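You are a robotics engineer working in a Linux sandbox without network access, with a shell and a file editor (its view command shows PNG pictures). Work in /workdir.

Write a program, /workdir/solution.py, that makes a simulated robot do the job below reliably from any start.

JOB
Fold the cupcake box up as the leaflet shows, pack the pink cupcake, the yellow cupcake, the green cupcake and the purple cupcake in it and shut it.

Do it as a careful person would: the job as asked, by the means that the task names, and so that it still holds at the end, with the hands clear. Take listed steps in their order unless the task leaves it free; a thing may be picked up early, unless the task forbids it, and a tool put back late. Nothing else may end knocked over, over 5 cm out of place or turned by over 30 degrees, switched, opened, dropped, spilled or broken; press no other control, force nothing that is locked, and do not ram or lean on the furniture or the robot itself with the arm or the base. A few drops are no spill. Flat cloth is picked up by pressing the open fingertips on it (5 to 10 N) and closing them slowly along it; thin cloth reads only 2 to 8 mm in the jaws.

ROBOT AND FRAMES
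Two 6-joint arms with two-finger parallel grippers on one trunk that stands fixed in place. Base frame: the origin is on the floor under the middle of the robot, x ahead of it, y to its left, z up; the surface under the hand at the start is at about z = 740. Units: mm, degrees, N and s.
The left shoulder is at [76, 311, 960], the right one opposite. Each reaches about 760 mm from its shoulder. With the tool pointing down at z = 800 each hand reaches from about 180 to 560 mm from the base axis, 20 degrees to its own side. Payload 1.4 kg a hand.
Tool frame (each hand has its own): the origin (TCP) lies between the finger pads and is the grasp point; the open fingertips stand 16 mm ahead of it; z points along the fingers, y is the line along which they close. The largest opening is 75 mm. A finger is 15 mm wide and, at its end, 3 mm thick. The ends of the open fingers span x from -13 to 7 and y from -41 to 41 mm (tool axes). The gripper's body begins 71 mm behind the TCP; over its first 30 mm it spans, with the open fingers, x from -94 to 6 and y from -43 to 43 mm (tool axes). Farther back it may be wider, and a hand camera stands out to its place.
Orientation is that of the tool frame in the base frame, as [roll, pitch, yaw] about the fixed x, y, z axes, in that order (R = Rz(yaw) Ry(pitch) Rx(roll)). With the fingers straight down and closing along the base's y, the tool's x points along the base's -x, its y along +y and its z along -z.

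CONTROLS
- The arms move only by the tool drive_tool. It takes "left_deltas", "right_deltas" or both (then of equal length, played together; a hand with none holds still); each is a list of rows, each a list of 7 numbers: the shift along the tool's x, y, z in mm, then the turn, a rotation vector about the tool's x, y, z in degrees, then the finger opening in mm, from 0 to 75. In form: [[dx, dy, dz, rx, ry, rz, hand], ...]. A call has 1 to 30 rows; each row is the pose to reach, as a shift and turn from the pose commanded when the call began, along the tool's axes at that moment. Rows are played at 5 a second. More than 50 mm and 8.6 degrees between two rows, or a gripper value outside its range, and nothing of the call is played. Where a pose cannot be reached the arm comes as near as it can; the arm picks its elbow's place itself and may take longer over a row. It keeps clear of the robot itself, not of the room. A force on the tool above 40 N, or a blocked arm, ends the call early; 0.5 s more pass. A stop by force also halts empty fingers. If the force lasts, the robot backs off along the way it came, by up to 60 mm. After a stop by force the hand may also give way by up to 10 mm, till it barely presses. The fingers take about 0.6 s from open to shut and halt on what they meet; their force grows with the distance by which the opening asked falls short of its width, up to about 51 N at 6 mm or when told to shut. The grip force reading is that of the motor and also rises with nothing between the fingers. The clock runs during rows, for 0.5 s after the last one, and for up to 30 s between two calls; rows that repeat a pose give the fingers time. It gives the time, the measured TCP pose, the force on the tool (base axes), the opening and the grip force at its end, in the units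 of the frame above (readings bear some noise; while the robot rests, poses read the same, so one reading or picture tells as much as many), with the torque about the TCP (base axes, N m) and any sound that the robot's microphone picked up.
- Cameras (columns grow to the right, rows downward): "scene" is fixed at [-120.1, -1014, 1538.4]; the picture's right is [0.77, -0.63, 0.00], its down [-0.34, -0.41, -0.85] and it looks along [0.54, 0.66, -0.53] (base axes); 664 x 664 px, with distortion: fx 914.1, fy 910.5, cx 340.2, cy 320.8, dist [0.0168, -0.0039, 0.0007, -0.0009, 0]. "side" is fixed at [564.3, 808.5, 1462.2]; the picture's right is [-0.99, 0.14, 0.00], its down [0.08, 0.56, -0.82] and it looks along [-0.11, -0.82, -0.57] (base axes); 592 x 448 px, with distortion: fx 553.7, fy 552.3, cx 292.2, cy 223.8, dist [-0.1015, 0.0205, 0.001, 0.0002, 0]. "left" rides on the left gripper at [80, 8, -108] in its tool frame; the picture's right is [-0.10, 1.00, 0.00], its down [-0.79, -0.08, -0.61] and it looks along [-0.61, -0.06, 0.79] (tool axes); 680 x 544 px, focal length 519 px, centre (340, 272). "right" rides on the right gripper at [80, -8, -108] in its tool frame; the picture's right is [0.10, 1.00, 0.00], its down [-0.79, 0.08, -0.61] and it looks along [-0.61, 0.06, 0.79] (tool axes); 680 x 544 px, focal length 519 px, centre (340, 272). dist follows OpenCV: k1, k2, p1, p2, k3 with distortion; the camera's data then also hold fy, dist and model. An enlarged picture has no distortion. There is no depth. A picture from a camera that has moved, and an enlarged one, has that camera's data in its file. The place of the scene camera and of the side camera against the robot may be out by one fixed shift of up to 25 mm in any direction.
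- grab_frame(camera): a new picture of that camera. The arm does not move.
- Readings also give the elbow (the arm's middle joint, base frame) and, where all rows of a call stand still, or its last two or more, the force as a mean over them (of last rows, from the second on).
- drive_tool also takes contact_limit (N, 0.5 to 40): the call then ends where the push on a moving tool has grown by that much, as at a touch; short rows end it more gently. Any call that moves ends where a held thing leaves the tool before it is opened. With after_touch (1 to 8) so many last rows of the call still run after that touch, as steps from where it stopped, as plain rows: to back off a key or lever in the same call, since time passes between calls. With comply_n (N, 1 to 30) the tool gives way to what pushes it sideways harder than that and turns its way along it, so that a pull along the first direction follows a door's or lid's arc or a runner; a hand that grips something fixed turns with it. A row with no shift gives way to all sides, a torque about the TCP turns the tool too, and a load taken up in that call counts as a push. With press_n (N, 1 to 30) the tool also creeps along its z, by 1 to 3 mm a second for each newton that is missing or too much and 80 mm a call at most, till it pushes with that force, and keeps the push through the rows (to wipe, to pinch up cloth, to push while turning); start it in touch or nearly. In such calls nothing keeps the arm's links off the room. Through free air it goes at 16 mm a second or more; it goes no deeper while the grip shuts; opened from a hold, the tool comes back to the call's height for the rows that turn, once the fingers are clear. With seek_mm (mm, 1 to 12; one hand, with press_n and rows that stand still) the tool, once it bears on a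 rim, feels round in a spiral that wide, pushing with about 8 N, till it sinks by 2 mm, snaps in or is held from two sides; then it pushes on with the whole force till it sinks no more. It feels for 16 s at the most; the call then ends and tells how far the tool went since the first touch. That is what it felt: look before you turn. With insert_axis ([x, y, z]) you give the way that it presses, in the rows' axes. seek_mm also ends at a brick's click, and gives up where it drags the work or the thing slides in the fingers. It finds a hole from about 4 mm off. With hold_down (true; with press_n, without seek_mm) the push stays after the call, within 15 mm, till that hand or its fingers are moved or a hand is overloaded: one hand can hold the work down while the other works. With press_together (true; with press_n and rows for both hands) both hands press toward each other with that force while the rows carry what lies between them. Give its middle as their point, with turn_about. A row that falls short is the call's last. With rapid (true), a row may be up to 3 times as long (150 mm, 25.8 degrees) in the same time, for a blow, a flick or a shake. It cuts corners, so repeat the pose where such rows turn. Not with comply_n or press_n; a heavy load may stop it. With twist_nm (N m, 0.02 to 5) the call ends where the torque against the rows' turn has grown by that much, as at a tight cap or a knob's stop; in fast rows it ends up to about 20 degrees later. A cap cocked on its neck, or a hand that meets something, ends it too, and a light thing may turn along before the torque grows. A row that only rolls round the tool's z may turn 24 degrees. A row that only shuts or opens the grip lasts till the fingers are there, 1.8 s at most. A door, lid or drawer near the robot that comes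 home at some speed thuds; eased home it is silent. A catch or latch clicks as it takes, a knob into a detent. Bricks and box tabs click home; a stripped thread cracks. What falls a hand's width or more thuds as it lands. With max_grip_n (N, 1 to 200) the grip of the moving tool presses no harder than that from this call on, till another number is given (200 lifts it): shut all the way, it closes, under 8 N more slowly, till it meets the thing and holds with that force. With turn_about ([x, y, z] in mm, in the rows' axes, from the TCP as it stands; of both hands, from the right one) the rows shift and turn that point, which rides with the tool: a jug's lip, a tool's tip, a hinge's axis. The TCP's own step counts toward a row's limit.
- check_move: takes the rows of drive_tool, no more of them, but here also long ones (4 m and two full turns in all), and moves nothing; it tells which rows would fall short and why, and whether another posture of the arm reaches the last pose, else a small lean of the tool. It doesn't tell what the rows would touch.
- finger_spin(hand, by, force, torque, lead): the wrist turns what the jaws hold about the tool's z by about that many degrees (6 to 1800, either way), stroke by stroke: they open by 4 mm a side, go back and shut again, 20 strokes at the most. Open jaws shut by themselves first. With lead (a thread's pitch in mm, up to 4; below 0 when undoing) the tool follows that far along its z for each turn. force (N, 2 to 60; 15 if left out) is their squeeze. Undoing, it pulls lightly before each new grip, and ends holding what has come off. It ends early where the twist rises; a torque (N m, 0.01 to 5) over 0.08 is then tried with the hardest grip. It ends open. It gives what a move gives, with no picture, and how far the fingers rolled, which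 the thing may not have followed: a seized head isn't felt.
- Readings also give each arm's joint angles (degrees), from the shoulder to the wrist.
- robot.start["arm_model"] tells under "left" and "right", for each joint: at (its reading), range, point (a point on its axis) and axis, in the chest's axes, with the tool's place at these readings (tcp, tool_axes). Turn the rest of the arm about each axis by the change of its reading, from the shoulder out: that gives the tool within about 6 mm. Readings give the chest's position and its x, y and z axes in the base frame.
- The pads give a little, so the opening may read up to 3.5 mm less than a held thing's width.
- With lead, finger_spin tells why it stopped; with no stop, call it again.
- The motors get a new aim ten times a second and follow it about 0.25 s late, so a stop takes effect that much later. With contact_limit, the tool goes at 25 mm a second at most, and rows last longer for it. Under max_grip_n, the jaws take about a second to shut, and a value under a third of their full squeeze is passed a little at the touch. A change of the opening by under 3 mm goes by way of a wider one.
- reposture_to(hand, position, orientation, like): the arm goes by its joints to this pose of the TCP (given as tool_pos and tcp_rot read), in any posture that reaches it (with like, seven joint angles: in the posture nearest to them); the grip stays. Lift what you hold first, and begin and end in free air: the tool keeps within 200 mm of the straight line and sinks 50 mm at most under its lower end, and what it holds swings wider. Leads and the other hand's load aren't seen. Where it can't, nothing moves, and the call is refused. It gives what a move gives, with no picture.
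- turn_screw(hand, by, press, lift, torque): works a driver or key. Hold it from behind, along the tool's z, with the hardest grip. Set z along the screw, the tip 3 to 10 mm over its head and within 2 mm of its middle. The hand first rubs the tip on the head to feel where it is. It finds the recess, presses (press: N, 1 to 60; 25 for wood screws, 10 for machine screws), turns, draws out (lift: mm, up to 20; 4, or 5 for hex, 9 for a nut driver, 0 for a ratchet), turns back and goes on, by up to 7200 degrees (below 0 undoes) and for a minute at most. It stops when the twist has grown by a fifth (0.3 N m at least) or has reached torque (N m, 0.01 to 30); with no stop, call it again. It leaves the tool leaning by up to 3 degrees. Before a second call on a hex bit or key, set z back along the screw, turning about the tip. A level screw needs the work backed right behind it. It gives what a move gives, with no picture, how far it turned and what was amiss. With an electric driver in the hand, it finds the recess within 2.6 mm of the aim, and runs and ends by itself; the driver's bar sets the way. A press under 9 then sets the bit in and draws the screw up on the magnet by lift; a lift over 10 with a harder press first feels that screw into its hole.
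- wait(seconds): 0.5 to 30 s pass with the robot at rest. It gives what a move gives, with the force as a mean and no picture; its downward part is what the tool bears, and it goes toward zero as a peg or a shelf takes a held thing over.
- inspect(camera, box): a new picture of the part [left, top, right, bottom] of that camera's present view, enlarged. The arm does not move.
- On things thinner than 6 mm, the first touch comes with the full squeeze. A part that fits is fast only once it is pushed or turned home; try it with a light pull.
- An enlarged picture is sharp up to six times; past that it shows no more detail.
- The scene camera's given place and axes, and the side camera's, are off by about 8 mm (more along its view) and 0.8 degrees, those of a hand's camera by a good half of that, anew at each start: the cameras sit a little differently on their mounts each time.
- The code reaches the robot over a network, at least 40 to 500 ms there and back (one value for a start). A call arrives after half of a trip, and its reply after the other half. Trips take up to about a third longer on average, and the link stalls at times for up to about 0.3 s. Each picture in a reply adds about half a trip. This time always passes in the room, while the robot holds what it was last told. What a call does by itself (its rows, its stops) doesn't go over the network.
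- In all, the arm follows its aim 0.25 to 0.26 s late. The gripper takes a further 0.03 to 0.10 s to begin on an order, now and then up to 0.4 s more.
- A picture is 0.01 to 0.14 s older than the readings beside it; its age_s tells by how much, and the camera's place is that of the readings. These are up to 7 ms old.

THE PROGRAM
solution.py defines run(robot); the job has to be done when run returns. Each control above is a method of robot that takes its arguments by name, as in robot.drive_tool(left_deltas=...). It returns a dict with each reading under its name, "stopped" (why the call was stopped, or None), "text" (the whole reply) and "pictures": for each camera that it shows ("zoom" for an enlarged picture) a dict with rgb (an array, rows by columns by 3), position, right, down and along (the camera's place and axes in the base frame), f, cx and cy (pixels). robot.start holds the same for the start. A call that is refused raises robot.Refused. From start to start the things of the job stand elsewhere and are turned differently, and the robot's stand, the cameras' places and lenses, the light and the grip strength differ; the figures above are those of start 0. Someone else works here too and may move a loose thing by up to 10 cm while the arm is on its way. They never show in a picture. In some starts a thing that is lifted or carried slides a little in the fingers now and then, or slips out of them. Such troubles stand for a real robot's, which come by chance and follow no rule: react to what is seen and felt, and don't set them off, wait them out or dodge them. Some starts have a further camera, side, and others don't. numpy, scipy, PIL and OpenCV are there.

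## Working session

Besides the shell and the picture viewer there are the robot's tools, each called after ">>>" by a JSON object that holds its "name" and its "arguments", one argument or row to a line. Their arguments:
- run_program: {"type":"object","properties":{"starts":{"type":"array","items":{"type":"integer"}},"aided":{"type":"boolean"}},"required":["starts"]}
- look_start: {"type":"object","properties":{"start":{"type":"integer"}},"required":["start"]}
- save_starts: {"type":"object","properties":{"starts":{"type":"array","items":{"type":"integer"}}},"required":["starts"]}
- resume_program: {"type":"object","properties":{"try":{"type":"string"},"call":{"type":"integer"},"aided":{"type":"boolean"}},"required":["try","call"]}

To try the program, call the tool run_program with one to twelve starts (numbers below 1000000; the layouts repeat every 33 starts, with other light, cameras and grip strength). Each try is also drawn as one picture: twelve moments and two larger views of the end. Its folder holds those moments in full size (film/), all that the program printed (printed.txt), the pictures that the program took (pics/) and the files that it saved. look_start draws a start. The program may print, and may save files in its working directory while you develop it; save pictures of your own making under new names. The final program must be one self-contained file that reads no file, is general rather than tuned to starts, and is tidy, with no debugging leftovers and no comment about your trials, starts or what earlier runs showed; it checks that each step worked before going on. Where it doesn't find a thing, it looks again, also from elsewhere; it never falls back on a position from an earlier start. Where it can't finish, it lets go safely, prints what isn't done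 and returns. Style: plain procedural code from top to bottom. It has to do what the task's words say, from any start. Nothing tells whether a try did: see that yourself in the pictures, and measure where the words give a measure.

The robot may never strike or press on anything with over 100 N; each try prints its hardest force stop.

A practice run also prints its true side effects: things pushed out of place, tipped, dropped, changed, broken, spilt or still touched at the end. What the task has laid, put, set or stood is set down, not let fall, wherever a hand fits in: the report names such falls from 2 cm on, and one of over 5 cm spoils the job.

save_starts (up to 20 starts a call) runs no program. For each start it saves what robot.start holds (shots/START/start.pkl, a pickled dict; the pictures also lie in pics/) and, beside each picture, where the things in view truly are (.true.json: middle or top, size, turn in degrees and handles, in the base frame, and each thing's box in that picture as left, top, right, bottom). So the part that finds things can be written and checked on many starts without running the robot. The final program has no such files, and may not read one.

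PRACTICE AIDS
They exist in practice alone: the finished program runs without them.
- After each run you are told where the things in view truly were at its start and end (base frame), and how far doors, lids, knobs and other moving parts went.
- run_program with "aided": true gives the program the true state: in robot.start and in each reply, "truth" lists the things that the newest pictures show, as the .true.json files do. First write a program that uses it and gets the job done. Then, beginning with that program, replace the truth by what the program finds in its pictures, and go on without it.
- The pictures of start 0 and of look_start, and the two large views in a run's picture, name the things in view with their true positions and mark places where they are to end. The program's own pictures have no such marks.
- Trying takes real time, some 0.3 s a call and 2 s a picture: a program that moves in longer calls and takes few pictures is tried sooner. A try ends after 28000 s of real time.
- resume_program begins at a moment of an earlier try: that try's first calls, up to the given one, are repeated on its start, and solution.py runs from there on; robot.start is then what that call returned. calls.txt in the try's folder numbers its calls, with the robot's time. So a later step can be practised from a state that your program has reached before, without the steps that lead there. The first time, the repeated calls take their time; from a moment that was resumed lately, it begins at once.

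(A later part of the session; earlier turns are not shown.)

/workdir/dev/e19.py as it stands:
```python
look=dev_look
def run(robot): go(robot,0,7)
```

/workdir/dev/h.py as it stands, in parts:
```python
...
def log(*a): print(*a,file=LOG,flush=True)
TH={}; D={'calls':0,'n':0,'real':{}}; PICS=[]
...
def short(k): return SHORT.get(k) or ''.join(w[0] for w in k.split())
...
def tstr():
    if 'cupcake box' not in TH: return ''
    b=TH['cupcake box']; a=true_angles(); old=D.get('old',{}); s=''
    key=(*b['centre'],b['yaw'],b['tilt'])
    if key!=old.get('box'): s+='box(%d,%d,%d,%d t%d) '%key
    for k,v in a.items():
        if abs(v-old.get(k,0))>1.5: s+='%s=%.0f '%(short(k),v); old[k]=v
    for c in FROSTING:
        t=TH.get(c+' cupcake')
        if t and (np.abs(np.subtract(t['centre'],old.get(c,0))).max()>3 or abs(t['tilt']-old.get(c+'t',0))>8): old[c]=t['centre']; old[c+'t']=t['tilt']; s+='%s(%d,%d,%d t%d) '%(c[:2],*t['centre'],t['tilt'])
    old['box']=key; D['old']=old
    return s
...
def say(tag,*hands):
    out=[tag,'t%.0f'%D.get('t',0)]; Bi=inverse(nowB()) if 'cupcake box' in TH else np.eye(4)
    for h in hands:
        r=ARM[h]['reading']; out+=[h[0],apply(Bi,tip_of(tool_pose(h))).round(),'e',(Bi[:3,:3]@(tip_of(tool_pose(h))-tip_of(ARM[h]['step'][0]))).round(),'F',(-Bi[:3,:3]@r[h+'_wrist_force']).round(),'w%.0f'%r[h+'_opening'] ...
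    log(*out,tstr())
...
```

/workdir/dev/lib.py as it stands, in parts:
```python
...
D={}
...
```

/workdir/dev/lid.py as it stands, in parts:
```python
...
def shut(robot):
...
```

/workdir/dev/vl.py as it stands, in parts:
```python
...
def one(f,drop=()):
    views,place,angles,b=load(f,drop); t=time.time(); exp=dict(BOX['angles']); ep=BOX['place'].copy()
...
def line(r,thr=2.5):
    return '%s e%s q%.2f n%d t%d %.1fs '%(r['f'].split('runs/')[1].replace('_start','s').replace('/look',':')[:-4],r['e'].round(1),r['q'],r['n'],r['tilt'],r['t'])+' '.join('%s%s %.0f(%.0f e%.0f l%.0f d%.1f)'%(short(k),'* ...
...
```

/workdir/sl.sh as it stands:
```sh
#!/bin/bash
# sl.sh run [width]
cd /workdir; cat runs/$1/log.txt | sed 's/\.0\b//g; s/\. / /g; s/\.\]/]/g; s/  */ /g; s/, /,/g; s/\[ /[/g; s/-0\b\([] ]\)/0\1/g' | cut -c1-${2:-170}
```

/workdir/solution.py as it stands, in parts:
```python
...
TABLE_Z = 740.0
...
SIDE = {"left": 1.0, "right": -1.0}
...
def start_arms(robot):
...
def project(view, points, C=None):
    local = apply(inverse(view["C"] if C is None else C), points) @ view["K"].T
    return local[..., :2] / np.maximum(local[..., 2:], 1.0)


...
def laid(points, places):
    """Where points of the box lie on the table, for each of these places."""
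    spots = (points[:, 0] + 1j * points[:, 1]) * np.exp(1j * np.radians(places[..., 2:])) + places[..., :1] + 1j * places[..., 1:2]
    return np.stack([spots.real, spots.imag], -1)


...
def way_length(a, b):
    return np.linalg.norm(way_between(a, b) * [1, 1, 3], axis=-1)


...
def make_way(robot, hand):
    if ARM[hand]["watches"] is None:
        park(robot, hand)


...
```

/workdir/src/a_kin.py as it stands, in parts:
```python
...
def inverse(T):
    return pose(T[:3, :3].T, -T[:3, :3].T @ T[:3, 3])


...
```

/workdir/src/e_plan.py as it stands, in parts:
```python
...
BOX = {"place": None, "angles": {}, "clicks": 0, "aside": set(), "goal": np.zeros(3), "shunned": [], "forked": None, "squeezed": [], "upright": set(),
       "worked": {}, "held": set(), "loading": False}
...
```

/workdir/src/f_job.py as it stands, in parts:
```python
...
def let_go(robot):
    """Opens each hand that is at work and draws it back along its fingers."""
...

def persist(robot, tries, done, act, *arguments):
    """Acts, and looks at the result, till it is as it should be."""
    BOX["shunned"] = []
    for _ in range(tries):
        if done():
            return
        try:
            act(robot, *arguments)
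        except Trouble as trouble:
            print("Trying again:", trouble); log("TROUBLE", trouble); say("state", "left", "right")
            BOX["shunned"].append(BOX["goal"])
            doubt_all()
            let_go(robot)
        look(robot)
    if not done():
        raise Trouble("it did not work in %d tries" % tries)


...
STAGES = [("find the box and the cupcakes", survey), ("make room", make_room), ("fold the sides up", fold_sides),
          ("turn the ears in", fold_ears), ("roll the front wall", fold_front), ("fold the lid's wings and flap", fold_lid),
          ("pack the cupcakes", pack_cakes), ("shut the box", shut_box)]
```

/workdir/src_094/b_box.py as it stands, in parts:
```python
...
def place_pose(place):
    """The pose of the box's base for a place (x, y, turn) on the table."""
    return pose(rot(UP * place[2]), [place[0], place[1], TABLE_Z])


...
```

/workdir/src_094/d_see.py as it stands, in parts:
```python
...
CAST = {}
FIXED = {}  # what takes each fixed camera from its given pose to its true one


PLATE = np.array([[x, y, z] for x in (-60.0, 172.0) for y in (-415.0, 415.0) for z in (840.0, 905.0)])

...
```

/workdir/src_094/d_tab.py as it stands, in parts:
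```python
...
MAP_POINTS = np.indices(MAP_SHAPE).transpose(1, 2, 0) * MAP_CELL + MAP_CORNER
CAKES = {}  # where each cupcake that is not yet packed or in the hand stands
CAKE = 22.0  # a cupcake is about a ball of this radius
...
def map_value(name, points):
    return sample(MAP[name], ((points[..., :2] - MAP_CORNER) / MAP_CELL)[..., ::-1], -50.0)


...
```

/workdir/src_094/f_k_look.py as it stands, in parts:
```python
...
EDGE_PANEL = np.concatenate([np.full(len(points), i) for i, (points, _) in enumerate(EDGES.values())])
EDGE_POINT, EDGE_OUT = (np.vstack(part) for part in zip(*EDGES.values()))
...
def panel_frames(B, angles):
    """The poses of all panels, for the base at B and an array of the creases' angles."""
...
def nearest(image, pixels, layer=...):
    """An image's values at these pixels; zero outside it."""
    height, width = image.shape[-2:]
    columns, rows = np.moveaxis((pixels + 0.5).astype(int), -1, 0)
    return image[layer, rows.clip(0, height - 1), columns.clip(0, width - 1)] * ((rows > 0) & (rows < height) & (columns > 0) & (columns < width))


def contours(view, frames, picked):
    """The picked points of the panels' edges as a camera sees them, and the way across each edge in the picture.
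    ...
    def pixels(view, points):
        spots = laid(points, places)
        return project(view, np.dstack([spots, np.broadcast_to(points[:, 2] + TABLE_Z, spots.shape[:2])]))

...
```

```bash
cd /workdir && cat src/f_k_look.py
```

```text
# ---------------------------------------------------------------- watching the box

EDGE_PANEL = np.concatenate([np.full(len(points), i) for i, (points, _) in enumerate(EDGES.values())])
EDGE_POINT, EDGE_OUT = (np.vstack(part) for part in zip(*EDGES.values()))
CARRIES = np.array([[not np.allclose(folded(name, {crease: 90.0}), np.eye(4)) for name in PANELS] for crease in CREASES])
LOWS, HIGHS = (np.array(part)[:, :2] for part in zip(*BOUNDS.values()))
SWING = {"ear": (-45, 125), "side": (-4, 110), "front": (-12, 93), "back": (-12, 93), "lid": (-12, 98)}


def expect(name, angle):
    """Notes where a panel stood before it was worked on, and where it should now stand."""
    BOX["worked"].setdefault(name, BOX["angles"][name])
    BOX["angles"][name] = angle


def doubt_all():
    BOX["worked"] = {**BOX["angles"], **BOX["worked"]}


def panel_frames(B, angles):
    """The poses of all panels, for the base at B and an array of the creases' angles."""
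    frames = {"base": np.broadcast_to(B, angles.shape[:-1] + (4, 4))}
    for name, angle in zip(CREASES, np.moveaxis(angles, -1, 0)):
        panel = PANELS[name]
        R = Rotation.from_rotvec(np.multiply.outer(angle, panel["axis"]), degrees=True).as_matrix()
        frames[name] = frames[panel["parent"]] @ pose(R, panel["crease"] - R @ panel["crease"])
    return np.stack(list(frames.values()), -3)


def edge_view(view, middle):
    """A view at about a pixel a millimetre, with the distance to its nearest edge in each of eight directions."""
    scale = min(1.0, 1.25 * np.linalg.norm(view["C"][:3, 3] - middle) / view["K"][0, 0])
    shrink = np.array([[scale, 0, 0], [0, scale, 0], [0, 0, 1.0]])
    size = [int(length * scale) for length in view["value"].shape[::-1]]

    def small(image):
        return cv2.warpAffine(cv2.GaussianBlur(image.astype(np.float32), (0, 0), 0.4 / scale), shrink[:2], size)

    warm, red = np.moveaxis(view["colour"], -1, 0)
    brown = np.clip((warm - 0.05) / 0.42, 0.0, 1.0) * np.clip(2.0 - (0.4 * warm - red) / 0.042, 0.0, 1.0)
    shade, brown, seen = map(small, (np.log(view["value"] + 12.0), brown, view["seen"]))
    layers = cv2.GaussianBlur(np.dstack([shade, brown * 0.3, shade * 0]), (0, 0), 0.7)
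    dx, dy = ((cv2.Sobel(layers, -1, *order) * 1000).astype(np.int16) for order in ((1, 0), (0, 1)))
    edges = cv2.Canny(dx, dy, 60, 110, L2gradient=True) > 0
    twice = cv2.GaussianBlur(np.dstack([(dx * 1.0 * dx - dy * 1.0 * dy).sum(-1), (2.0 * dx * dy).sum(-1)]), (0, 0), 1.5)
    direction = np.arctan2(twice[..., 1], twice[..., 0]) * 4.0 / np.pi
    distances = [cv2.distanceTransform((~edges | (np.abs((direction - i + 4.0) % 8.0 - 4.0) > 0.9)).astype(np.uint8), cv2.DIST_L2, 3) for i in range(8)]
    return {"camera": view["camera"], "K": shrink @ view["K"], "C": view["C"], "first C": view["C"], "shade": shade, "brown": brown,
            "seen": seen > 0.99, "card": np.clip(4.0 * brown - 2.0, -1.0, 1.0) * (seen > 0.99), "distances": np.array(distances)}


def nearest(image, pixels, layer=...):
    """An image's values at these pixels; zero outside it."""
    height, width = image.shape[-2:]
    columns, rows = np.moveaxis((pixels + 0.5).astype(int), -1, 0)
    return image[layer, rows.clip(0, height - 1), columns.clip(0, width - 1)] * ((rows > 0) & (rows < height) & (columns > 0) & (columns < width))


def contours(view, frames, picked):
    """The picked points of the panels' edges as a camera sees them, and the way across each edge in the picture.

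    Also tells which of them show as an edge, and which of those have no more of the box behind them."""
    eye, own = view["C"][:3, 3], frames[..., EDGE_PANEL[picked], :3, :]
    points, out = (np.einsum("...ij,...j", own[..., :3], local[picked]) for local in (EDGE_POINT, EDGE_OUT))
    points, up = points + own[..., 3], own[..., 2]
    across = np.cross(np.cross(up, out), points - eye)
    length = np.linalg.norm(across, axis=-1, keepdims=True)
    across *= np.where((across * out).sum(-1, keepdims=True) < 0, -1, 1) / length
    points += up * np.tanh(8.0 * (across * up).sum(-1, keepdims=True)) * CARD / 2
    rays = points + 2.5 * across - eye
    distance = np.linalg.norm(rays, axis=-1)
    start = np.einsum("...ij,...i", frames[..., :3, :3], eye - frames[..., :3, 3])[..., None, :]
    local = rays[..., None, :, :] @ frames[..., :3, :3]
    share = (CARD / 2 - start[..., 2]) / (local[..., 2] + 1e-9)
    hits = start[..., :2] + local[..., :2] * share[..., None]
    hit = ((hits > LOWS[:, None] - 1.0) & (hits < HIGHS[:, None] + 1.0)).all(-1) & (np.arange(len(PANELS))[:, None] != EDGE_PANEL[picked])
    behind = (np.where(hit, share, np.inf).min(-2) - 1.0) * distance
    shown = (behind > 7.0) & (length[..., 0] > 0.4 * distance) & nearest(view["seen"], project(view, points))
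    return points, across, shown, np.isinf(behind)


def in_picture(view, points, across):
    pixels = project(view, points)
    normal = project(view, points + across) - pixels
    return pixels, normal, np.round(np.arctan2(normal[..., 1], normal[..., 0]) * 8.0 / np.pi).astype(int) % 8


def taken_pixels(view, frames, picked):
    """For each direction, the pixels near the picked points that show as edges."""
    points, across, shown, _ = contours(view, frames, picked)
    pixels, _, directions = in_picture(view, points[shown], across[shown])
    taken = np.zeros(view["distances"].shape, bool)
    for (column, row), direction in zip(pixels.astype(int), directions):
        taken[(direction + np.arange(-1, 2)) % 8, max(row - 4, 0):row + 6, max(column - 4, 0):column + 6] = True
    return taken


def edge_support(view, frames, picked, taken=None):
    """For each picked point, how well the picture bears out an edge of card there: 0.6 at best, 0 if it is hidden.

    Edges at taken pixels belong to other panels and bear out nothing."""
    points, across, shown, free = contours(view, frames, picked)
    pixels, normal, direction = in_picture(view, points, across)
    near = np.exp(-0.5 * (nearest(view["distances"], pixels, direction) / 2.0) ** 2)
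    if taken is not None:
        near = np.where(nearest(taken, pixels, direction), np.minimum(near, 0.4), near)
    inside, outside = (nearest(view["card"], pixels + normal * way) for way in (-3.5, 3.5))
    return shown * (near - 0.4 + np.minimum(inside, 0.0) + np.minimum(np.where(free, -0.4 * outside, 0.6 * outside), 0.0)), shown


def outline_fit(view, blur, inner, outer):
    """How well pixels just inside and outside the box's outline part card from what lies behind it."""
    card = cv2.GaussianBlur(view["card"], (0, 0), blur)
    return ((nearest(card, inner) - nearest(card, outer)) * nearest(view["seen"], inner) * nearest(view["seen"], outer)).sum(-1)


def outline_points(view, B, angles, margin):
    """Points just inside and just outside the box's outline in a view, in the box's frame."""
    points, across, shown, free = contours(view, panel_frames(B, angles), slice(None, None, 3))
    return [apply(inverse(B), (points + across * way)[free]) for way in (-margin, margin)]


def locate_box(views, place, angles):
    """The place, near this one if it can be, where the box's panels fall on card and its outline on the card's."""
    def pixels(view, points):
        spots = laid(points, places)
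        return project(view, np.dstack([spots, np.broadcast_to(points[:, 2] + TABLE_Z, spots.shape[:2])]))

    own = panel_frames(np.eye(4), angles)[EDGE_PANEL]
    points = (np.einsum("nij,nj->ni", own[:, :3, :3], EDGE_POINT - 8.0 * EDGE_OUT) + own[:, :3, 3])[::29]
    places = np.indices((27, 55, 36)).reshape(3, -1).T * [20.0, 20.0, 10.0] + [190.0, -600.0, place[2] - 180.0]
    places = places[map_value("table", places) > -40.0]
    score = sum(nearest(cv2.GaussianBlur(view["card"], (0, 0), 8.0), pixels(view, points)).mean(-1) for view in views)
    first = places[(score - 0.25 * np.tanh(way_length(places, place) / 200.0)).argmax()]
    found = []
    for best in (first, place)[:1 + (way_length(first, place) > 30.0)]:
        for size in (7.0, 3.0):
            places = best + (np.indices((11, 11, 7)).reshape(3, -1).T - [5, 5, 3]) * [size, size, 0.4 * size]
            outlines = [outline_points(view, place_pose(best), angles, size) for view in views]
            score = sum(outline_fit(view, 0.7 * size, *(pixels(view, points) for points in outline)) for view, outline in zip(views, outlines))
            best = places[score.argmax()]
        found.append((score.max(), best))
    return max(found, key=lambda entry: entry[0])[1]


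def steady_view(view, B, angles):
    """Turns a view's camera till the box's outline lies on the card's."""
    shifts = (np.indices((21, 21)).reshape(2, -1).T - 10.0) * 2.0
    pixels = (project(view, apply(B, points)) + shifts[:, None] for points in outline_points(view, B, angles, 4.0))
    right, down = np.degrees(shifts[(outline_fit(view, 2.5, *pixels) - 0.4 * np.linalg.norm(shifts, axis=1)).argmax()] / view["K"][0, 0])
    view["C"] = view["C"] @ pose(rot([down, -right, 0.0]), NO_FORCE)


def scan_creases(views, B, angles, expected, slack):
    """Swings each loose panel, with what it carries, through its range, and keeps the angle that the pictures bear out best.

    Also tells, for each crease, by how much that angle beats any that is well apart from it."""
    angles, leads = angles.copy(), np.full(len(angles), 99.0)
    for i in np.flatnonzero((slack > 1.0) & (np.array(CREASES) != "inner")):
        moving, name = CARRIES[i][EDGE_PANEL], CREASES[i]
        every = 1 + moving.sum() // 60
        values = np.r_[angles[i], np.arange(*SWING.get(name.split()[-1], (-6, 112)), 1.2 if name in ("back", "lid") else 2.5)]
        trials = np.where(np.isin(CREASES, [name, "inner"] if name == "rim" else name), values[:, None], angles)
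        trials[0] = angles
        frames = panel_frames(B, trials)
        score = every * sum(edge_support(view, frames, np.flatnonzero(moving)[::every], taken_pixels(view, frames[0], ~moving))[0].sum(-1)
                            for view in views)
        score -= 50.0 / slack[i] * np.tanh(np.abs(values - expected[i]) / 20.0)
        score[0] += 2.0
        angles = trials[score.argmax()]
        leads[i] = score.max() - score[np.abs(values - angles[i]) > 9.0].max()
    return angles, leads


def edge_offsets(view, frames, reach):
    """The points at which the box's edges show, the way across, their panels, and how far off the picture has each edge."""
    points, across, shown, free = contours(view, frames, slice(None))
    points, across, free, panels = points[shown], across[shown], free[shown], EDGE_PANEL[shown]
    span = np.arange(-reach - 1.5, reach + 1.6, 0.5)
    along = np.cross(frames[panels, :3, 2], np.einsum("nij,nj->ni", frames[panels, :3, :3], EDGE_OUT[shown]))
    lines = project(view, points[:, None, None] + across[:, None, None] * span[:, None] + along[:, None, None] * np.array([-1.8, 0, 1.8])[:, None, None])
    brown, shade = (sample(view[layer], lines).mean(1) for layer in ("brown", "shade"))
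    rise = np.where(free[:, None], (brown[:, :-4] - brown[:, 4:]) * 0.25, np.abs(shade[:, :-4] - shade[:, 4:]))
    peaks = (rise[:, 1:-1] >= np.maximum(rise[:, :-2], rise[:, 2:])) & (rise[:, 1:-1] > 0.04)
    merit = peaks * np.sqrt(rise[:, 1:-1].clip(0.0)) * np.exp(-(span[3:-3] / reach) ** 2)
    peak = merit.argmax(1)
    before, top, after = (rise[np.arange(len(peak)), peak + i] for i in range(3))
    offsets = span[3:-3][peak] + 0.25 * (before - after) / np.minimum(before - 2.0 * top + after, -1e-6)
    good = peaks.any(1) & nearest(view["seen"], lines[:, 1]).all(1)
    return points[good], across[good], panels[good], offsets[good], free[good]


def settle(views, B, angles, expected, slack, reaches):
    """Fits the base's pose, the creases' angles and a small error of each camera to the edges in the pictures."""
    count = 6 + len(angles)
    spread = np.concatenate([[50.0, 50.0, 1.0, 0.6, 0.6, 20.0], slack,
                             *(np.repeat([0.5, 0.06] if view["camera"] in FIXED else [4.0, 0.9], 3) for view in views)])
    for reach in reaches:
        frames = panel_frames(B, angles)
        off = [[0.0, 0.0, B[2, 3] - TABLE_Z], np.degrees(np.cross(UP, B[:3, 2])), np.clip(angles - expected, -4.0, 4.0)]
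        off += [np.r_[(view["C"] - view["first C"])[:3, 3], rot_vector(view["C"][:3, :3] @ view["first C"][:3, :3].T)] for view in views]
        rows, offsets, trust = [], [], []
        for k, view in enumerate(views):
            points, across, panels, offset, free = edge_offsets(view, frames, reach)
            row = np.zeros((len(points), len(spread)))
            row[:, :6] = np.column_stack([across, np.radians(np.cross(points - B[:3, 3], across))])
            row[:, count + 6 * k:count + 6 * k + 6] = -np.column_stack([across, np.radians(np.cross(points - view["C"][:3, 3], across))])
            for i, (name, frame) in enumerate(zip(CREASES, frames[1:])):
                lever = np.cross(points - apply(frame, PANELS[name]["crease"]), across)
                row[:, 6 + i] = np.radians(lever @ frame[:3, :3] @ PANELS[name]["axis"]) * CARRIES[i][panels]
            rows.append(row), offsets.append(offset), trust.append(np.where(free, 0.3, 0.1))
        rows, offsets, trust, x = np.vstack(rows), np.concatenate(offsets), np.concatenate(trust), np.zeros(len(spread))
        for _ in range(4):
            weighted = rows.T * trust / (1.0 + ((offsets - rows @ x) / (0.25 * reach)) ** 2)
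            normal = weighted @ rows + np.diag(spread ** -2.0)
            x = np.linalg.solve(normal, weighted @ offsets - np.concatenate(off) / spread ** 2)
        B, angles = shift(x[:3]) @ turn(B[:3, 3], x[3:6]) @ B, angles + x[6:count]
        for view, change in zip(views, x[count:].reshape(-1, 6)):
            view["C"] = shift(change[:3]) @ turn(view["C"][:3, 3], change[3:]) @ view["C"]
    return B, angles, np.sqrt(np.diag(np.linalg.inv(normal)))[:count]


def fit_box(views, guess):
    """The share of the box's edges that these views bear out, its place and angles, and the panels still in doubt."""
    expected = np.array([guess[name] for name in CREASES])
    slack = np.array([0.1 if name in BOX["held"] else 8.0 if name in BOX["worked"] else 2.5 for name in CREASES])
    views = [edge_view(view, place_pose(BOX["place"])[:3, 3]) for view in views]
    B, angles = place_pose(locate_box(views, BOX["place"], expected)), expected; D["coarse"] = B
    for view in views:
        if view["camera"] not in FIXED:
            steady_view(view, B, angles)
    B, angles, _ = settle(views, B, angles, expected, slack, (9.0, 7.0, 5.0))
    for reaches in ((5.0, 4.0, 3.0), (4.0, 3.0, 2.5, 2.5)):
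        angles, leads = scan_creases(views, B, angles, expected, slack)
        B, angles, doubts = settle(views, B, angles, expected, slack, reaches)
    support, shown = np.sum([edge_support(view, panel_frames(B, angles), slice(None)) for view in views], axis=0); D["fit"] = (views, B, angles, doubts, support, shown, leads)
    place = np.array([*B[:2, 3], BOX["place"][2] + wrap(bearing(B[:3, 0]) - BOX["place"][2])])
    hidden = {"rim", "inner"} | (set(CREASES) if angles[CREASES.index("lid")] > 75.0 else BOX["held"])
    unsure = [name for name, lead, doubt in zip(CREASES, leads, doubts[6:]) if name in BOX["worked"].keys() - hidden and (lead < 15.0 or doubt > 1.6)]
    return support.sum() / (shown.sum() + 30.0) + 0.4, place, dict(zip(CREASES, angles.tolist())), unsure


def best_fit(views):
    """Fits the box as it should now be and, if that is not borne out, as it was before the work, and as half done."""
    fits, before = [], {**BOX["angles"], **BOX["worked"]}
    for share in (1.0, 0.0, 0.5):
        fits.append(fit_box(views, {name: before[name] + share * (angle - before[name]) for name, angle in BOX["angles"].items()}))
        if fits[-1][0] > 0.77 or before == BOX["angles"]:
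            break
    return max(fits, key=lambda fit: fit[0])


def surroundings(margin):
    points = apply(place_pose(BOX["place"]), box_points(BOX["angles"]))
    return np.vstack([points + way * margin for way in (X, Y, UP / 2, -X, -Y)])


def box_views(robot, target, shunned, margin):
    """Views of the box from all cameras, the hands' from places other than the shunned ones."""
    for hand in SIDE:
        try:
            park(robot, hand, target, shunned)
        except Trouble as trouble:
            print("While looking,", trouble)
    views = [grab(robot, camera) if camera in ARM else enlarge(robot, camera, surroundings(margin)) for camera in CAMERAS]
    return [view for view in views if view is not None]


def look(robot):
    """Finds where the box is and how its panels stand. While that is in doubt, the hands look again from elsewhere."""
    views, target, shunned, margin = [], None, [], 50.0
    for _ in range(6):
        views += box_views(robot, target, shunned, margin)
        quality, place, angles, unsure = best_fit(views); log("   fit q%.2f" % quality, unsure, "moved %.0f" % way_length(place, BOX["place"])) if unsure or quality < 0.75 or way_length(place, BOX["place"]) > 60.0 else None
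        strayed = way_length(place, BOX["place"]) > 60.0
        if quality > 0.5:
            BOX["place"] = place
        if quality < 0.66:
            shunned = [view["C"][:3, 3] for view in views if view["camera"] in ARM] if margin > 50.0 else []
            views, margin = [], 250.0
            doubt_all()
        elif strayed or margin > 50.0:
            views, margin, BOX["angles"] = [], 50.0, angles
        elif unsure and len(views) < 3 * len(CAMERAS):
            shunned = [view["C"][:3, 3] for view in views if view["camera"] in ARM]
            target = apply(place_pose(place), box_points(angles, unsure).mean(0))
        else:
            BOX["angles"], BOX["worked"] = angles, {}
            return
    raise Trouble("the box is not to be seen")
```

```bash
cd /workdir && cp -r src src_106 && cat > src/g_run.py <<'EOF'


def run(robot):
    start_arms(robot)
    for i, (_, stage) in enumerate(STAGES):
        try:
            stage(robot)
        except Exception as trouble:
            print("Stopped because %s. Not done: %s." % (trouble, "; ".join(what for what, _ in STAGES[i:])))
            give_up(robot)
            return
    print("The box is folded, packed and shut.")
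EOF
python - <<'EOF'
import re
p='/workdir/src/f_job.py'; s=open(p).read()
s=s.replace('''def persist(robot, tries''','''def give_up(robot):
    let_go(robot)
    for hand in SIDE:
        try:
            make_way(robot, hand)
        except Trouble as trouble:
            print("While clearing the hands,", trouble)


def persist(robot, tries''')
open(p,'w').write(s)
p='/workdir/src/d_tab.py'; s=open(p).read()
s=s.replace("# where each cupcake that is not yet packed or in the hand stands","# where each cupcake stands")
open(p,'w').write(s)
p='/workdir/src/f_k_look.py'; s=open(p).read()
old=s[s.index('    def pixels(view, points):\n        spots = laid'):s.index('    found = []\n')]
new='''    def pixels(view, points, places):
        spots = laid(points, places)
        return project(view, np.dstack([spots, np.broadcast_to(points[:, 2] + TABLE_Z, spots.shape[:2])]))

    own = panel_frames(np.eye(4), angles)[EDGE_PANEL]
    points = (np.einsum("nij,nj->ni", own[:, :3, :3], EDGE_POINT - 8.0 * EDGE_OUT) + own[:, :3, 3])[::29]
    places = np.indices((27, 55, 36)).reshape(3, -1).T * [20.0, 20.0, 10.0] + [190.0, -600.0, place[2] - 180.0]
    places = places[map_value("table", places) > -40.0]
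    cards = [cv2.GaussianBlur(view["card"], (0, 0), 8.0) for view in views]
    score = np.concatenate([sum(nearest(card, pixels(view, points, part)).mean(-1) for view, card in zip(views, cards))
                            for part in np.array_split(places, 30)])
    first = places[(score - 0.25 * np.tanh(way_length(places, place) / 200.0)).argmax()]
'''
s=s.replace(old,new).replace("*(pixels(view, points) for points in outline))","*(pixels(view, points, places) for points in outline))")
open(p,'w').write(s)
EOF
cat > final.py <<'EOF'
"""Builds the self-contained program from src/, without the development logging."""
import ast, glob, re, sys, builtins
src = open('/workdir/head.txt').read() + ''.join(open(f).read() for f in sorted(glob.glob('/workdir/src/*.py')))
def is_dev(n):
    if isinstance(n, ast.Expr):
        v = n.value.body if isinstance(n.value, ast.IfExp) else n.value
        return isinstance(v, ast.Call) and isinstance(v.func, ast.Name) and v.func.id in ('say', 'log')
    if isinstance(n, ast.Assign):
        t = n.targets[0]
        return (isinstance(t, ast.Name) and t.id in ('began', 'wanted')) or (isinstance(t, ast.Subscript) and getattr(t.value, 'id', '') == 'D')
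lines = src.split('\n')
for n in sorted((n for n in ast.walk(ast.parse(src)) if is_dev(n)), key=lambda n: (-n.lineno, -n.col_offset)):
    assert n.lineno == n.end_lineno
    l = lines[n.lineno - 1]; before, after = l[:n.col_offset], l[n.end_col_offset:]
    assert not after.strip(), l
    lines[n.lineno - 1] = before.rstrip().rstrip(';') if before.strip() else None
out = '\n'.join(l for l in lines if l is not None)
out = re.sub(r'\n{4,}', '\n\n\n', out)
tree = ast.parse(out)
loads = [n.id for n in ast.walk(tree) if isinstance(n, ast.Name) and isinstance(n.ctx, ast.Load)]
stores = {n.id for n in ast.walk(tree) if isinstance(n, ast.Name) and isinstance(n.ctx, ast.Store)}
defs = {n.name for n in ast.walk(tree) if isinstance(n, (ast.FunctionDef, ast.ClassDef))}
args = {n.arg for n in ast.walk(tree) if isinstance(n, ast.arg)} | {n.name for n in ast.walk(tree) if isinstance(n, ast.ExceptHandler)}
imports = {a.asname or a.name for n in ast.walk(tree) if isinstance(n, (ast.Import, ast.ImportFrom)) for a in n.names}
print('undefined', set(loads) - stores - defs - args - imports - set(dir(builtins)))
print('unused', (stores | defs | imports) - set(loads) - {'run', '_'})
for f in (n for n in ast.walk(tree) if isinstance(n, ast.FunctionDef)):
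    used = {n.id for n in ast.walk(f) if isinstance(n, ast.Name) and isinstance(n.ctx, ast.Load)}
    own = {n.id for n in ast.walk(f) if isinstance(n, ast.Name) and isinstance(n.ctx, ast.Store)} | {n.arg for n in ast.walk(f) if isinstance(n, ast.arg)}
    if own - used - {'_'}: print('  unused in', f.name, own - used - {'_'})
print('lines', out.count('\n'), 'longest', max(map(len, out.split('\n'))), 'over 140:', sum(len(l) > 140 for l in out.split('\n')))
open(sys.argv[1] if len(sys.argv) > 1 else '/workdir/solution.py', 'w').write(out)
EOF
cat > head.txt <<'EOF'
"""Folds the cupcake box, packs the four cupcakes in it and shuts it.

The flat blank serves to calibrate the arms and the cameras. After that a jointed model of the box is fitted to the pictures
after every step, and the next step is chosen from how the panels stand. Units are mm, degrees, N and s.
"""
EOF
python final.py /tmp/final_check.py; grep -n "say(\|log(\|D\[" /tmp/final_check.py
```

```text
undefined set()
unused {'CARD_COLOUR'}
  unused in outline_points {'shown'}
lines 2326 longest 165 over 140: 22
331:        size = max(max(np.linalg.norm(D[:3, 3]) / 42.0, np.linalg.norm(rot_vector(D[:3, :3])) / 7.2) for D in moves)
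343:        options = {**options, hand + "_deltas": [[*D[:3, 3].tolist(), *rot_vector(D[:3, :3]).tolist(), opening] for D, opening in deltas]}
466:CARD_COLOUR = np.array([0.47, 0.18])  # log(R/B) and log(R/G), against the grey table
513:    colour = np.log(rgb[..., :1] / rgb[..., [2, 1]])
938:    corners = np.vstack([BOX["place"], GRID[room > 2.0][::1 + (room > 2.0).sum() // 450]])
957:    places = np.vstack([here, GRID[box_room(GRID, resting) > 0]])
1755:            FIXED[camera] = place_pose(BOX["place"]) @ C @ inverse(view["given"])
2063:    shade, brown, seen = map(small, (np.log(view["value"] + 12.0), brown, view["seen"]))
```

```bash
cd /workdir && cat dev/vl.py; cat ss.sh; cat dev/lib.py; ls runs | tail -30; free -g; nproc
```

```text
# offline evaluation of the look
exec(open('/workdir/dev/lib.py').read())
NAMES={'front wall':'front','wall top':'rim','inner wall':'inner','back wall':'back','lid':'lid','lid flap':'flap','right lid wing':'right wing','left lid wing':'left wing'}
SHORT={'front':'F','rim':'T','inner':'I','back':'B','lid':'L','flap':'P'}
def short(k): return SHORT.get(k) or ''.join(w[0] for w in k.split())
def load(f,drop=()):
    d=pickle.load(open(f,'rb'))
    for a in d['ARM'].values():
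        if a['fingers'] is not None: a['fingers']=np.unpackbits(a['fingers']).reshape(544,680)>0
    for g in ('ARM','CAST','FIXED','BOX','CAKES'): globals()[g].clear(); globals()[g].update(d[g])
    MAP.update(pickle.load(open(f.rsplit('/',1)[0]+'/ck_0.pkl','rb'))['MAP'])
    views=[]; BOX.update(d.get('pre',{}))
    if isinstance(BOX.get('worked'),set): BOX['worked']={k:d['BOX']['angles'][k] for k in BOX['worked']}
    if 'held' not in BOX:
        BOX['held']=set(); old=d['before'][1] if d.get('before') else dict.fromkeys(CREASES,0.0)
        BOX['worked']={k:old[k] for k in CREASES if BOX['angles'][k]!=old[k]}
        if BOX.get('latched'): BOX['held']|={'front','rim','inner','left front ear','right front ear'}
        for k in BOX['held']: BOX['angles'][k]=90.0
    for c,p,readings in d['pics']:
        if c in drop: continue
        for h in ARM: ARM[h]['reading']=readings[h]
        views.append(view_of({**p,'rgb':cv2.imdecode(p['rgb'],1)[...,::-1]},c))
    TH=d['TH']; b=TH['cupcake box']; yaw=b['yaw']
    y2=bearing(np.subtract(TH['lid']['centre'],b['centre']))-90
    if abs(wrap(y2-yaw))<1.0 and TH['lid']['now']<30: yaw=y2
    B=BOX['W']@place_pose([*b['centre'][:2],yaw])
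    return views,np.array([B[0,3],B[1,3],bearing(B[:3,0])]),{NAMES.get(k,k):t['now'] for k,t in TH.items() if 'now' in t and NAMES.get(k,k) in CREASES},b
def draw(name='pics/v.png',size=520):
    views,B,angles,*_=D['fit']; ims=[]
    for v in views:
        fr=panel_frames(B,angles); pts,ac,shown,free=contours(v,fr,slice(None)); sup=edge_support(v,fr,slice(None))[0]; px=project(v,pts)
        lo=np.clip(px.min(0)-25,0,None); hi=np.minimum(px.max(0)+25,v['shade'].shape[::-1]); s=size/max((hi-lo).max(),50)
        g=np.exp(v['shade'])-12; im=np.dstack([g*np.exp(v['brown']/4),g,g*np.exp(-v['brown']/4)])*np.where(v['seen'],1.15,0.5)[...,None]
        im=cv2.warpAffine(np.clip(im,0,255).astype(np.uint8),np.array([[s,0,-lo[0]*s],[0,s,-lo[1]*s]]),(size,size))
        for p,fr_,su in zip((px[shown]-lo)*s,free[shown],sup[shown]): cv2.circle(im,(int(p[0]*8),int(p[1]*8)),9,(255,0,0) if su<0 else (0,255,0) if fr_ else (0,255,255),-1,cv2.LINE_AA,3)
        ims.append(im)
    save(name,ims,2)
def one(f,drop=()):
    views,place,angles,b=load(f,drop); t=time.time(); exp=dict(BOX['angles']); ep=BOX['place'].copy()
    q,p,a,unsure=best_fit(views); leads=dict(zip(CREASES,D['fit'][6])); e=p-place; e[2]=wrap(e[2]); c=D['coarse']; ce=np.array([*c[:2,3],bearing(c[:3,0])])-place; ce[2]=wrap(ce[2])
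    return dict(f=f,e=e,ce=ce,q=q,a=a,true=angles,exp=exp,t=time.time()-t,tilt=b['tilt'],doubt=D['fit'][3],n=D['fit'][5].sum(),place=place,held=set(BOX['held']),ep=ep,leads=leads,worked=set(BOX['worked']))
def line(r,thr=2.5):
    return '%s e%s q%.2f n%d t%d %.1fs '%(r['f'].split('runs/')[1].replace('_start','s').replace('/look',':')[:-4],r['e'].round(1),r['q'],r['n'],r['tilt'],r['t'])+' '.join('%s%s %.0f(%.0f e%.0f l%.0f d%.1f)'%(short(k),'*'*(k in r['worked']),r['a'][k],v,r['exp'][k],r['leads'][k],r['doubt'][6+CREASES.index(k)]) for k,v in r['true'].items() if abs(r['a'][k]-v)>thr and k not in r['held'])
if __name__=='__main__':
    for n in sys.argv[2:]:
        print(line(one('/workdir/runs/%s/look%03d.pkl'%(sys.argv[1],int(n)))))
    draw()
#!/bin/bash
# short log: ss.sh run from-mark
cd /workdir; ./sl.sh $1 400 | sed -n "/MARK ${2:-1}/,\$p" | python3 -c "
import sys,re
skip=False
for l in sys.stdin:
    l=l.rstrip()
    if l.startswith(' place'): skip='[[' in l; print(' >'+l.split('->')[1].rsplit(' ',1)[0],end=''); continue
    if l.startswith('=='): print(); print(l[3:].replace('_task','').replace(chr(39),''),end=''); pend=[]; continue
    if l.startswith(' carried'): pend=[]; print(' c'+l[8:].split(' for')[0],end=''); continue
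    if l.startswith(('TROUBLE','FAILED','MARK')): print(' !'+l[:70],end=''); continue
    m=re.findall(r'\b[a-zA-Z]+=-?\d+',l)
    if l.startswith(' felt'): print(l,end='')
    if m and l.startswith(('work','left','look','alone','over','tuck','press')): print(' '+l[0]+l[3]+':'+','.join(m),end='')
print()"
import glob, pickle, json, sys, time
exec(''.join(open(f).read() for f in sorted(glob.glob('/workdir/src/[a-f]*.py'))))
np.set_printoptions(precision=1, suppress=True, linewidth=220)
def log(*a): pass
D={}
class R: pass
def start(s):
    r=R(); r.start=pickle.load(open(f'/workdir/shots/{s}/start.pkl','rb')); CAST.clear(); start_arms(r)
    truth={}
    for f in glob.glob(f'/workdir/shots/{s}/pics/*.true.json'):
        for t in json.load(open(f))['things']: truth[t['name']]=t
    return r,truth
def save(name,ims,cols):
    h=max(i.shape[0] for i in ims); w=max(i.shape[1] for i in ims)
    out=np.zeros((h*((len(ims)+cols-1)//cols),w*cols,3),np.uint8)
    for k,i in enumerate(ims): out[k//cols*h:k//cols*h+i.shape[0],k%cols*w:k%cols*w+i.shape[1]]=np.clip(i,0,255) if i.ndim==3 else np.clip(i,0,255)[...,None]
    cv2.imwrite(name,out[...,::-1])
089_start7
089_start9
090_start16
091_start16
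092_start16
093_start16
094_start10
094_start12
094_start13
094_start15
094_start17
094_start19
094_start34
094_start35
094_start38
094_start49
094_start6
094_start8
095_start49
096_start12
097_start49
098_start12
099_start49
100_start12
101_start49
102_start12
103_start12
104_start12
105_start12
106_start12
               total        used        free      shared  buff/cache   available
Mem:               3           0           3           0           0           3
Swap:              0           0           0
2
```

```bash
cd /workdir && python - <<'EOF'
p='/workdir/src/d_see.py'; s=open(p).read()
s=s.replace('''CARD_COLOUR = np.array([0.47, 0.18])  # log(R/B) and log(R/G), against the grey table
CAST = {}
''','''CAST = {}  # each camera's colour cast, in log(R/B) and log(R/G), as the grey table shows it
''').replace('''to its true one


PLATE''','''to its true one
PLATE''')
open(p,'w').write(s)
p='/workdir/src/f_k_look.py'; s=open(p).read()
s=s.replace('''    points, across, shown, free = contours(view, panel_frames(B, angles), slice(None, None, 3))''','''    points, across, _, free = contours(view, panel_frames(B, angles), slice(None, None, 3))''')
open(p,'w').write(s)
p='/workdir/dev/h.py'; s=open(p).read()
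s=s.replace("""    if 'cupcake box' not in TH: return ''
    b=TH""","""    if 'cupcake box' not in TH:
        old=D.setdefault('old',{}); s=''
        if BOX['place'] is None or BOX['worked']: return s
        if np.abs(BOX['place']-old.get('box',0)).max()>3: old['box']=BOX['place'].copy(); s+='box(%d,%d,%d) '%tuple(BOX['place'])
        for k,v in BOX['angles'].items():
            if abs(v-old.get(k,0))>2.5: s+='%s=%.0f '%(short(k),v); old[k]=v
        return s
    b=TH""").replace("if 'cupcake box' in TH else np.eye(4)","if 'cupcake box' in TH else inverse(place_pose(BOX['place']))")
open(p,'w').write(s)
EOF
python final.py /tmp/final_check.py; cat sl.sh; cat > /tmp/t.py <<'EOF'
import sys; sys.argv=['x']
exec(open('/workdir/dev/vl.py').read().split("if __name__")[0])
import resource
for n in (10,30,50):
    try: print(line(one('/workdir/runs/094_start6/look%03d.pkl'%n)))
    except FileNotFoundError as e: print(e)
print(resource.getrusage(0).ru_maxrss//1000)
EOF
python /tmp/t.py; ./mk.sh dev/e19.py
```

```text
undefined set()
unused set()
lines 2323 longest 165 over 140: 22
#!/bin/bash
# sl.sh run [width]
cd /workdir; cat runs/$1/log.txt | sed 's/\.0\b//g; s/\. / /g; s/\.\]/]/g; s/  */ /g; s/, /,/g; s/\[ /[/g; s/-0\b\([] ]\)/0\1/g' | cut -c1-${2:-170}
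094s6:010 e[ 0.7  4.8 -0.1] q0.77 n1427 t0 2.3s 
094s6:030 e[0.1 1.7 0.3] q0.86 n1945 t0 3.0s 
094s6:050 e[ 1.7  0.6 -0.1] q0.86 n1836 t0 1.7s lw 54(58 e56 l11 d1.7)
306
```

>>> {"name": "run_program", "arguments": {
  "starts": [20,21,22,23,24,25,26,27,28,29],
  "aided": false
}}

```text
start 20: the program ran to its end; ended at 2119 s after 888 calls; force stops 1, the hardest at 40 N; side effects: none; picture: runs/107_start20/film.png
truly, at the start (base frame, mm): cupcake box middle [491.0, -42.0, 741.0], turned -179.0 degrees; pink cupcake middle [612.0, 238.0, 761.0], turned 157.0 degrees; cupcake box inside top [491.0, -44.0, 743.0], turned -179.0 degrees; yellow cupcake middle [367.0, 337.0, 761.0], turned -96.0 degrees; green cupcake middle [372.0, 206.0, 761.0], turned 173.0 degrees; purple cupcake middle [460.0, 374.0, 761.0], turned -73.0 degrees; cupcake box right side middle [387.0, -44.0, 741.0], turned to -0.0 degrees (shut 90.0, open 0.0); cupcake box right back ear middle [390.0, -152.0, 741.0], turned to 0.0 degrees (shut 90.0, open 0.0); cupcake box right front ear middle [385.0, 63.0, 741.0], turned to -0.0 degrees (shut 90.0, open 0.0); cupcake box right lid wing middle [403.0, -259.0, 741.0], turned to 0.0 degrees (shut 90.0, open 0.0); cupcake box back wall middle [493.0, -150.0, 741.0], turned to -0.0 degrees (shut 90.0, open 0.0); cupcake box front wall middle [488.0, 66.0, 741.0], turned to -0.0 degrees (shut 90.0, open 0.0); cupcake box inner wall middle [487.0, 126.0, 741.0], turned to -0.0 degrees (shut 90.0, open 0.0); cupcake box wall top middle [488.0, 96.0, 741.0], turned to -0.0 degrees (shut 90.0, open 0.0); cupcake box lid middle [495.0, -253.0, 741.0], turned to 0.0 degrees (shut 90.0, open 0.0); cupcake box left side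 middle [594.0, -40.0, 741.0], turned to -0.0 degrees (shut 90.0, open 0.0)
truly, at the end (base frame, mm): cupcake box middle [438.0, 161.0, 741.0], turned 167.0 degrees; pink cupcake middle [460.0, 116.0, 764.0], turned 10.0 degrees; cupcake box inside top [438.0, 159.0, 743.0], turned 167.0 degrees; yellow cupcake middle [401.0, 128.0, 764.0], turned -65.0 degrees; green cupcake middle [474.0, 178.0, 764.0], turned 64.0 degrees; purple cupcake middle [416.0, 192.0, 764.0], turned -72.0 degrees; cupcake box wall top middle [455.0, 237.0, 795.0], turned to 88.8 degrees (shut 90.0, open 0.0); cupcake box right front ear middle [410.0, 247.0, 767.0], turned to 89.6 degrees (shut 90.0, open 0.0); cupcake box front wall middle [456.0, 240.0, 768.0], turned to 89.5 degrees (shut 90.0, open 0.0); cupcake box inner wall middle [455.0, 234.0, 768.0], turned to 90.9 degrees (shut 90.0, open 0.0); cupcake box lid flap middle [454.0, 229.0, 767.0], turned to 85.0 degrees (shut 90.0, open 0.0); cupcake box right side middle [364.0, 177.0, 768.0], turned to 91.4 degrees (shut 90.0, open 0.0); cupcake box right lid wing middle [368.0, 172.0, 771.0], turned to 94.6 degrees (shut 90.0, open 0.0); cupcake box lid middle [437.0, 154.0, 792.0], turned to 94.3 degrees (shut 90.0, open 0.0); cupcake box left front ear middle [501.0, 227.0, 767.0], turned to 89.6 degrees (shut 90.0, open 0.0); cupcake box right back ear middle [375.0, 94.0, 767.0], turned to 89.5 degrees (shut 90.0, open 0.0)
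truly, parts that move: cupcake box right side turns from 90 (shut) to 0 (open) degrees: -0 at the start, -0.1 to 148.6 on the way, 91.4 at the end; cupcake box right back ear turns from 90 (shut) to 0 (open) degrees: 0 at the start, -28.9 to 152.3 on the way, 89.5 at the end; cupcake box right front ear turns from 90 (shut) to 0 (open) degrees: -0 at the start, -28.4 to 151.9 on the way, 89.6 at the end; cupcake box right lid wing turns from 90 (shut) to 0 (open) degrees: 0 at the start, -0.1 to 159.7 on the way, 94.6 at the end; cupcake box back wall turns from 90 (shut) to 0 (open) degrees: -0 at the start, -0.3 to 90.5 on the way, 87.8 at the end; cupcake box front wall turns from 90 (shut) to 0 (open) degrees: -0 at the start, -2.4 to 90.1 on the way, 89.5 at the end; cupcake box inner wall turns from 90 (shut) to 0 (open) degrees: -0 at the start, -0.1 to 105.9 on the way, 90.9 at the end; cupcake box wall top turns from 90 (shut) to 0 (open) degrees: -0 at the start, -0.2 to 97.4 on the way, 88.8 at the end
Trying again: an arm was held up: stopped in row 2 (right hand): the force on the tool passed its limit at 40 N (the readings are from after the stop); the commanded pose is now the measured one
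Trying again: an arm was held up: stopped in row 10 (left hand): the held thing left the tool; the commanded pose is now the measured one

start 21: the program ran to its end; ended at 2253 s after 962 calls; force stops 0; side effects: none; picture: runs/107_start21/film.png
truly, at the start (base frame, mm): cupcake box middle [396.0, -105.0, 741.0], turned -169.0 degrees; pink cupcake middle [369.0, 185.0, 761.0], turned 160.0 degrees; cupcake box inside top [396.0, -107.0, 743.0], turned -169.0 degrees; yellow cupcake middle [533.0, 312.0, 761.0], turned -14.0 degrees; green cupcake middle [464.0, 226.0, 761.0], turned -84.0 degrees; purple cupcake middle [273.0, 271.0, 761.0], turned 168.0 degrees; cupcake box right front ear middle [275.0, -18.0, 741.0], turned to -0.0 degrees (shut 90.0, open 0.0); cupcake box right side middle [295.0, -124.0, 741.0], turned to -0.0 degrees (shut 90.0, open 0.0); cupcake box front wall middle [376.0, 1.0, 741.0], turned to -0.0 degrees (shut 90.0, open 0.0); cupcake box wall top middle [370.0, 31.0, 741.0], turned to -0.0 degrees (shut 90.0, open 0.0); cupcake box inner wall middle [365.0, 60.0, 741.0], turned to -0.0 degrees (shut 90.0, open 0.0); cupcake box right back ear middle [315.0, -230.0, 741.0], turned to 0.0 degrees (shut 90.0, open 0.0); cupcake box left front ear middle [477.0, 20.0, 741.0], turned to -0.0 degrees (shut 90.0, open 0.0); cupcake box back wall middle [416.0, -211.0, 741.0], turned to -0.0 degrees (shut 90.0, open 0.0); cupcake box left side middle [498.0, -86.0, 741.0], turned to -0.0 degrees (shut 90.0, open 0.0); cupcake box left back ear middle [517.0, -191.0, 741.0], turned to 0.0 degrees (shut 90.0, open 0.0)
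truly, at the end (base frame, mm): cupcake box middle [449.0, -26.0, 741.0], turned 167.0 degrees; pink cupcake middle [477.0, -73.0, 764.0], turned 91.0 degrees; yellow cupcake middle [410.0, -61.0, 764.0], turned -111.0 degrees; green cupcake middle [492.0, -10.0, 764.0], turned -84.0 degrees; purple cupcake middle [429.0, 7.0, 764.0], turned 90.0 degrees; cupcake box back wall middle [430.0, -107.0, 768.0], turned to 87.8 degrees (shut 90.0, open 0.0); cupcake box right back ear middle [386.0, -92.0, 767.0], turned to 89.5 degrees (shut 90.0, open 0.0); cupcake box left back ear middle [476.0, -114.0, 768.0], turned to 89.5 degrees (shut 90.0, open 0.0); cupcake box lid middle [447.0, -33.0, 792.0], turned to 94.3 degrees (shut 90.0, open 0.0); cupcake box right lid wing middle [380.0, -14.0, 771.0], turned to 94.9 degrees (shut 90.0, open 0.0); cupcake box right side middle [375.0, -9.0, 768.0], turned to 91.4 degrees (shut 90.0, open 0.0); cupcake box wall top middle [467.0, 50.0, 794.0], turned to 90.7 degrees (shut 90.0, open 0.0); cupcake box left lid wing middle [516.0, -47.0, 771.0], turned to 96.0 degrees (shut 90.0, open 0.0); cupcake box front wall middle [468.0, 53.0, 768.0], turned to 89.5 degrees (shut 90.0, open 0.0); cupcake box left side middle [523.0, -44.0, 768.0], turned to 90.8 degrees (shut 90.0, open 0.0); cupcake box inner wall middle [467.0, 46.0, 768.0], turned to 88.5 degrees (shut 90.0, open 0.0)
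truly, parts that move: cupcake box right front ear turns from 90 (shut) to 0 (open) degrees: -0 at the start, -30.2 to 153 on the way, 89.6 at the end; cupcake box right side turns from 90 (shut) to 0 (open) degrees: -0 at the start, -0.1 to 149.1 on the way, 91.4 at the end; cupcake box front wall turns from 90 (shut) to 0 (open) degrees: -0 at the start, -1.8 to 90.1 on the way, 89.5 at the end; cupcake box wall top turns from 90 (shut) to 0 (open) degrees: -0 at the start, -0.1 to 97.7 on the way, 90.7 at the end; cupcake box inner wall turns from 90 (shut) to 0 (open) degrees: -0 at the start, -0.1 to 104.1 on the way, 88.5 at the end; cupcake box right back ear turns from 90 (shut) to 0 (open) degrees: 0 at the start, -30.7 to 150.3 on the way, 89.5 at the end; cupcake box left front ear turns from 90 (shut) to 0 (open) degrees: -0 at the start, -35.1 to 153.2 on the way, 89.6 at the end; cupcake box back wall turns from 90 (shut) to 0 (open) degrees: -0 at the start, -0.1 to 90.5 on the way, 87.8 at the end
Trying again: the box cannot be moved that way

start 22: the program ran to its end; ended at 2107 s after 882 calls; force stops 0; side effects: none; picture: runs/107_start22/film.png
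truly, at the start (base frame, mm): cupcake box middle [342.0, -186.0, 741.0], turned 149.0 degrees; pink cupcake middle [683.0, 81.0, 761.0], turned 0.0 degrees; cupcake box inside top [341.0, -187.0, 743.0], turned 149.0 degrees; yellow cupcake middle [542.0, 165.0, 761.0], turned -123.0 degrees; green cupcake middle [588.0, -72.0, 761.0], turned -167.0 degrees; purple cupcake middle [413.0, 95.0, 761.0], turned 38.0 degrees; cupcake box left side middle [430.0, -239.0, 741.0], turned to -0.0 degrees (shut 90.0, open 0.0); cupcake box left back ear middle [374.0, -331.0, 741.0], turned to 0.0 degrees (shut 90.0, open 0.0); cupcake box back wall middle [286.0, -278.0, 741.0], turned to -0.0 degrees (shut 90.0, open 0.0); cupcake box left front ear middle [486.0, -148.0, 741.0], turned to -0.0 degrees (shut 90.0, open 0.0); cupcake box front wall middle [399.0, -93.0, 741.0], turned to -0.0 degrees (shut 90.0, open 0.0); cupcake box right side middle [254.0, -132.0, 741.0], turned to -0.0 degrees (shut 90.0, open 0.0); cupcake box right back ear middle [198.0, -224.0, 741.0], turned to 0.0 degrees (shut 90.0, open 0.0); cupcake box wall top middle [414.0, -68.0, 741.0], turned to -0.0 degrees (shut 90.0, open 0.0); cupcake box lid middle [232.0, -366.0, 741.0], turned to 0.0 degrees (shut 90.0, open 0.0); cupcake box left lid wing middle [309.0, -417.0, 741.0], turned to 0.0 degrees (shut 90.0, open 0.0)
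truly, at the end (base frame, mm): cupcake box middle [345.0, -82.0, 741.0], turned -179.0 degrees; pink cupcake middle [378.0, -118.0, 764.0], turned 30.0 degrees; cupcake box inside top [345.0, -84.0, 743.0], turned -179.0 degrees; yellow cupcake middle [314.0, -121.0, 764.0], turned 137.0 degrees; green cupcake middle [378.0, -52.0, 764.0], turned -77.0 degrees; purple cupcake middle [318.0, -54.0, 764.0], turned 68.0 degrees; cupcake box right back ear middle [300.0, -161.0, 767.0], turned to 89.5 degrees (shut 90.0, open 0.0); cupcake box back wall middle [346.0, -165.0, 768.0], turned to 87.8 degrees (shut 90.0, open 0.0); cupcake box right lid wing middle [274.0, -88.0, 771.0], turned to 94.4 degrees (shut 90.0, open 0.0); cupcake box lid middle [345.0, -89.0, 792.0], turned to 94.4 degrees (shut 90.0, open 0.0); cupcake box right side middle [269.0, -84.0, 768.0], turned to 91.4 degrees (shut 90.0, open 0.0); cupcake box left back ear middle [393.0, -160.0, 767.0], turned to 89.5 degrees (shut 90.0, open 0.0); cupcake box left lid wing middle [415.0, -86.0, 771.0], turned to 95.5 degrees (shut 90.0, open 0.0); cupcake box wall top middle [343.0, -4.0, 794.0], turned to 91.1 degrees (shut 90.0, open 0.0); cupcake box left side middle [421.0, -81.0, 768.0], turned to 91.4 degrees (shut 90.0, open 0.0); cupcake box right front ear middle [297.0, -5.0, 767.0], turned to 89.6 degrees (shut 90.0, open 0.0)
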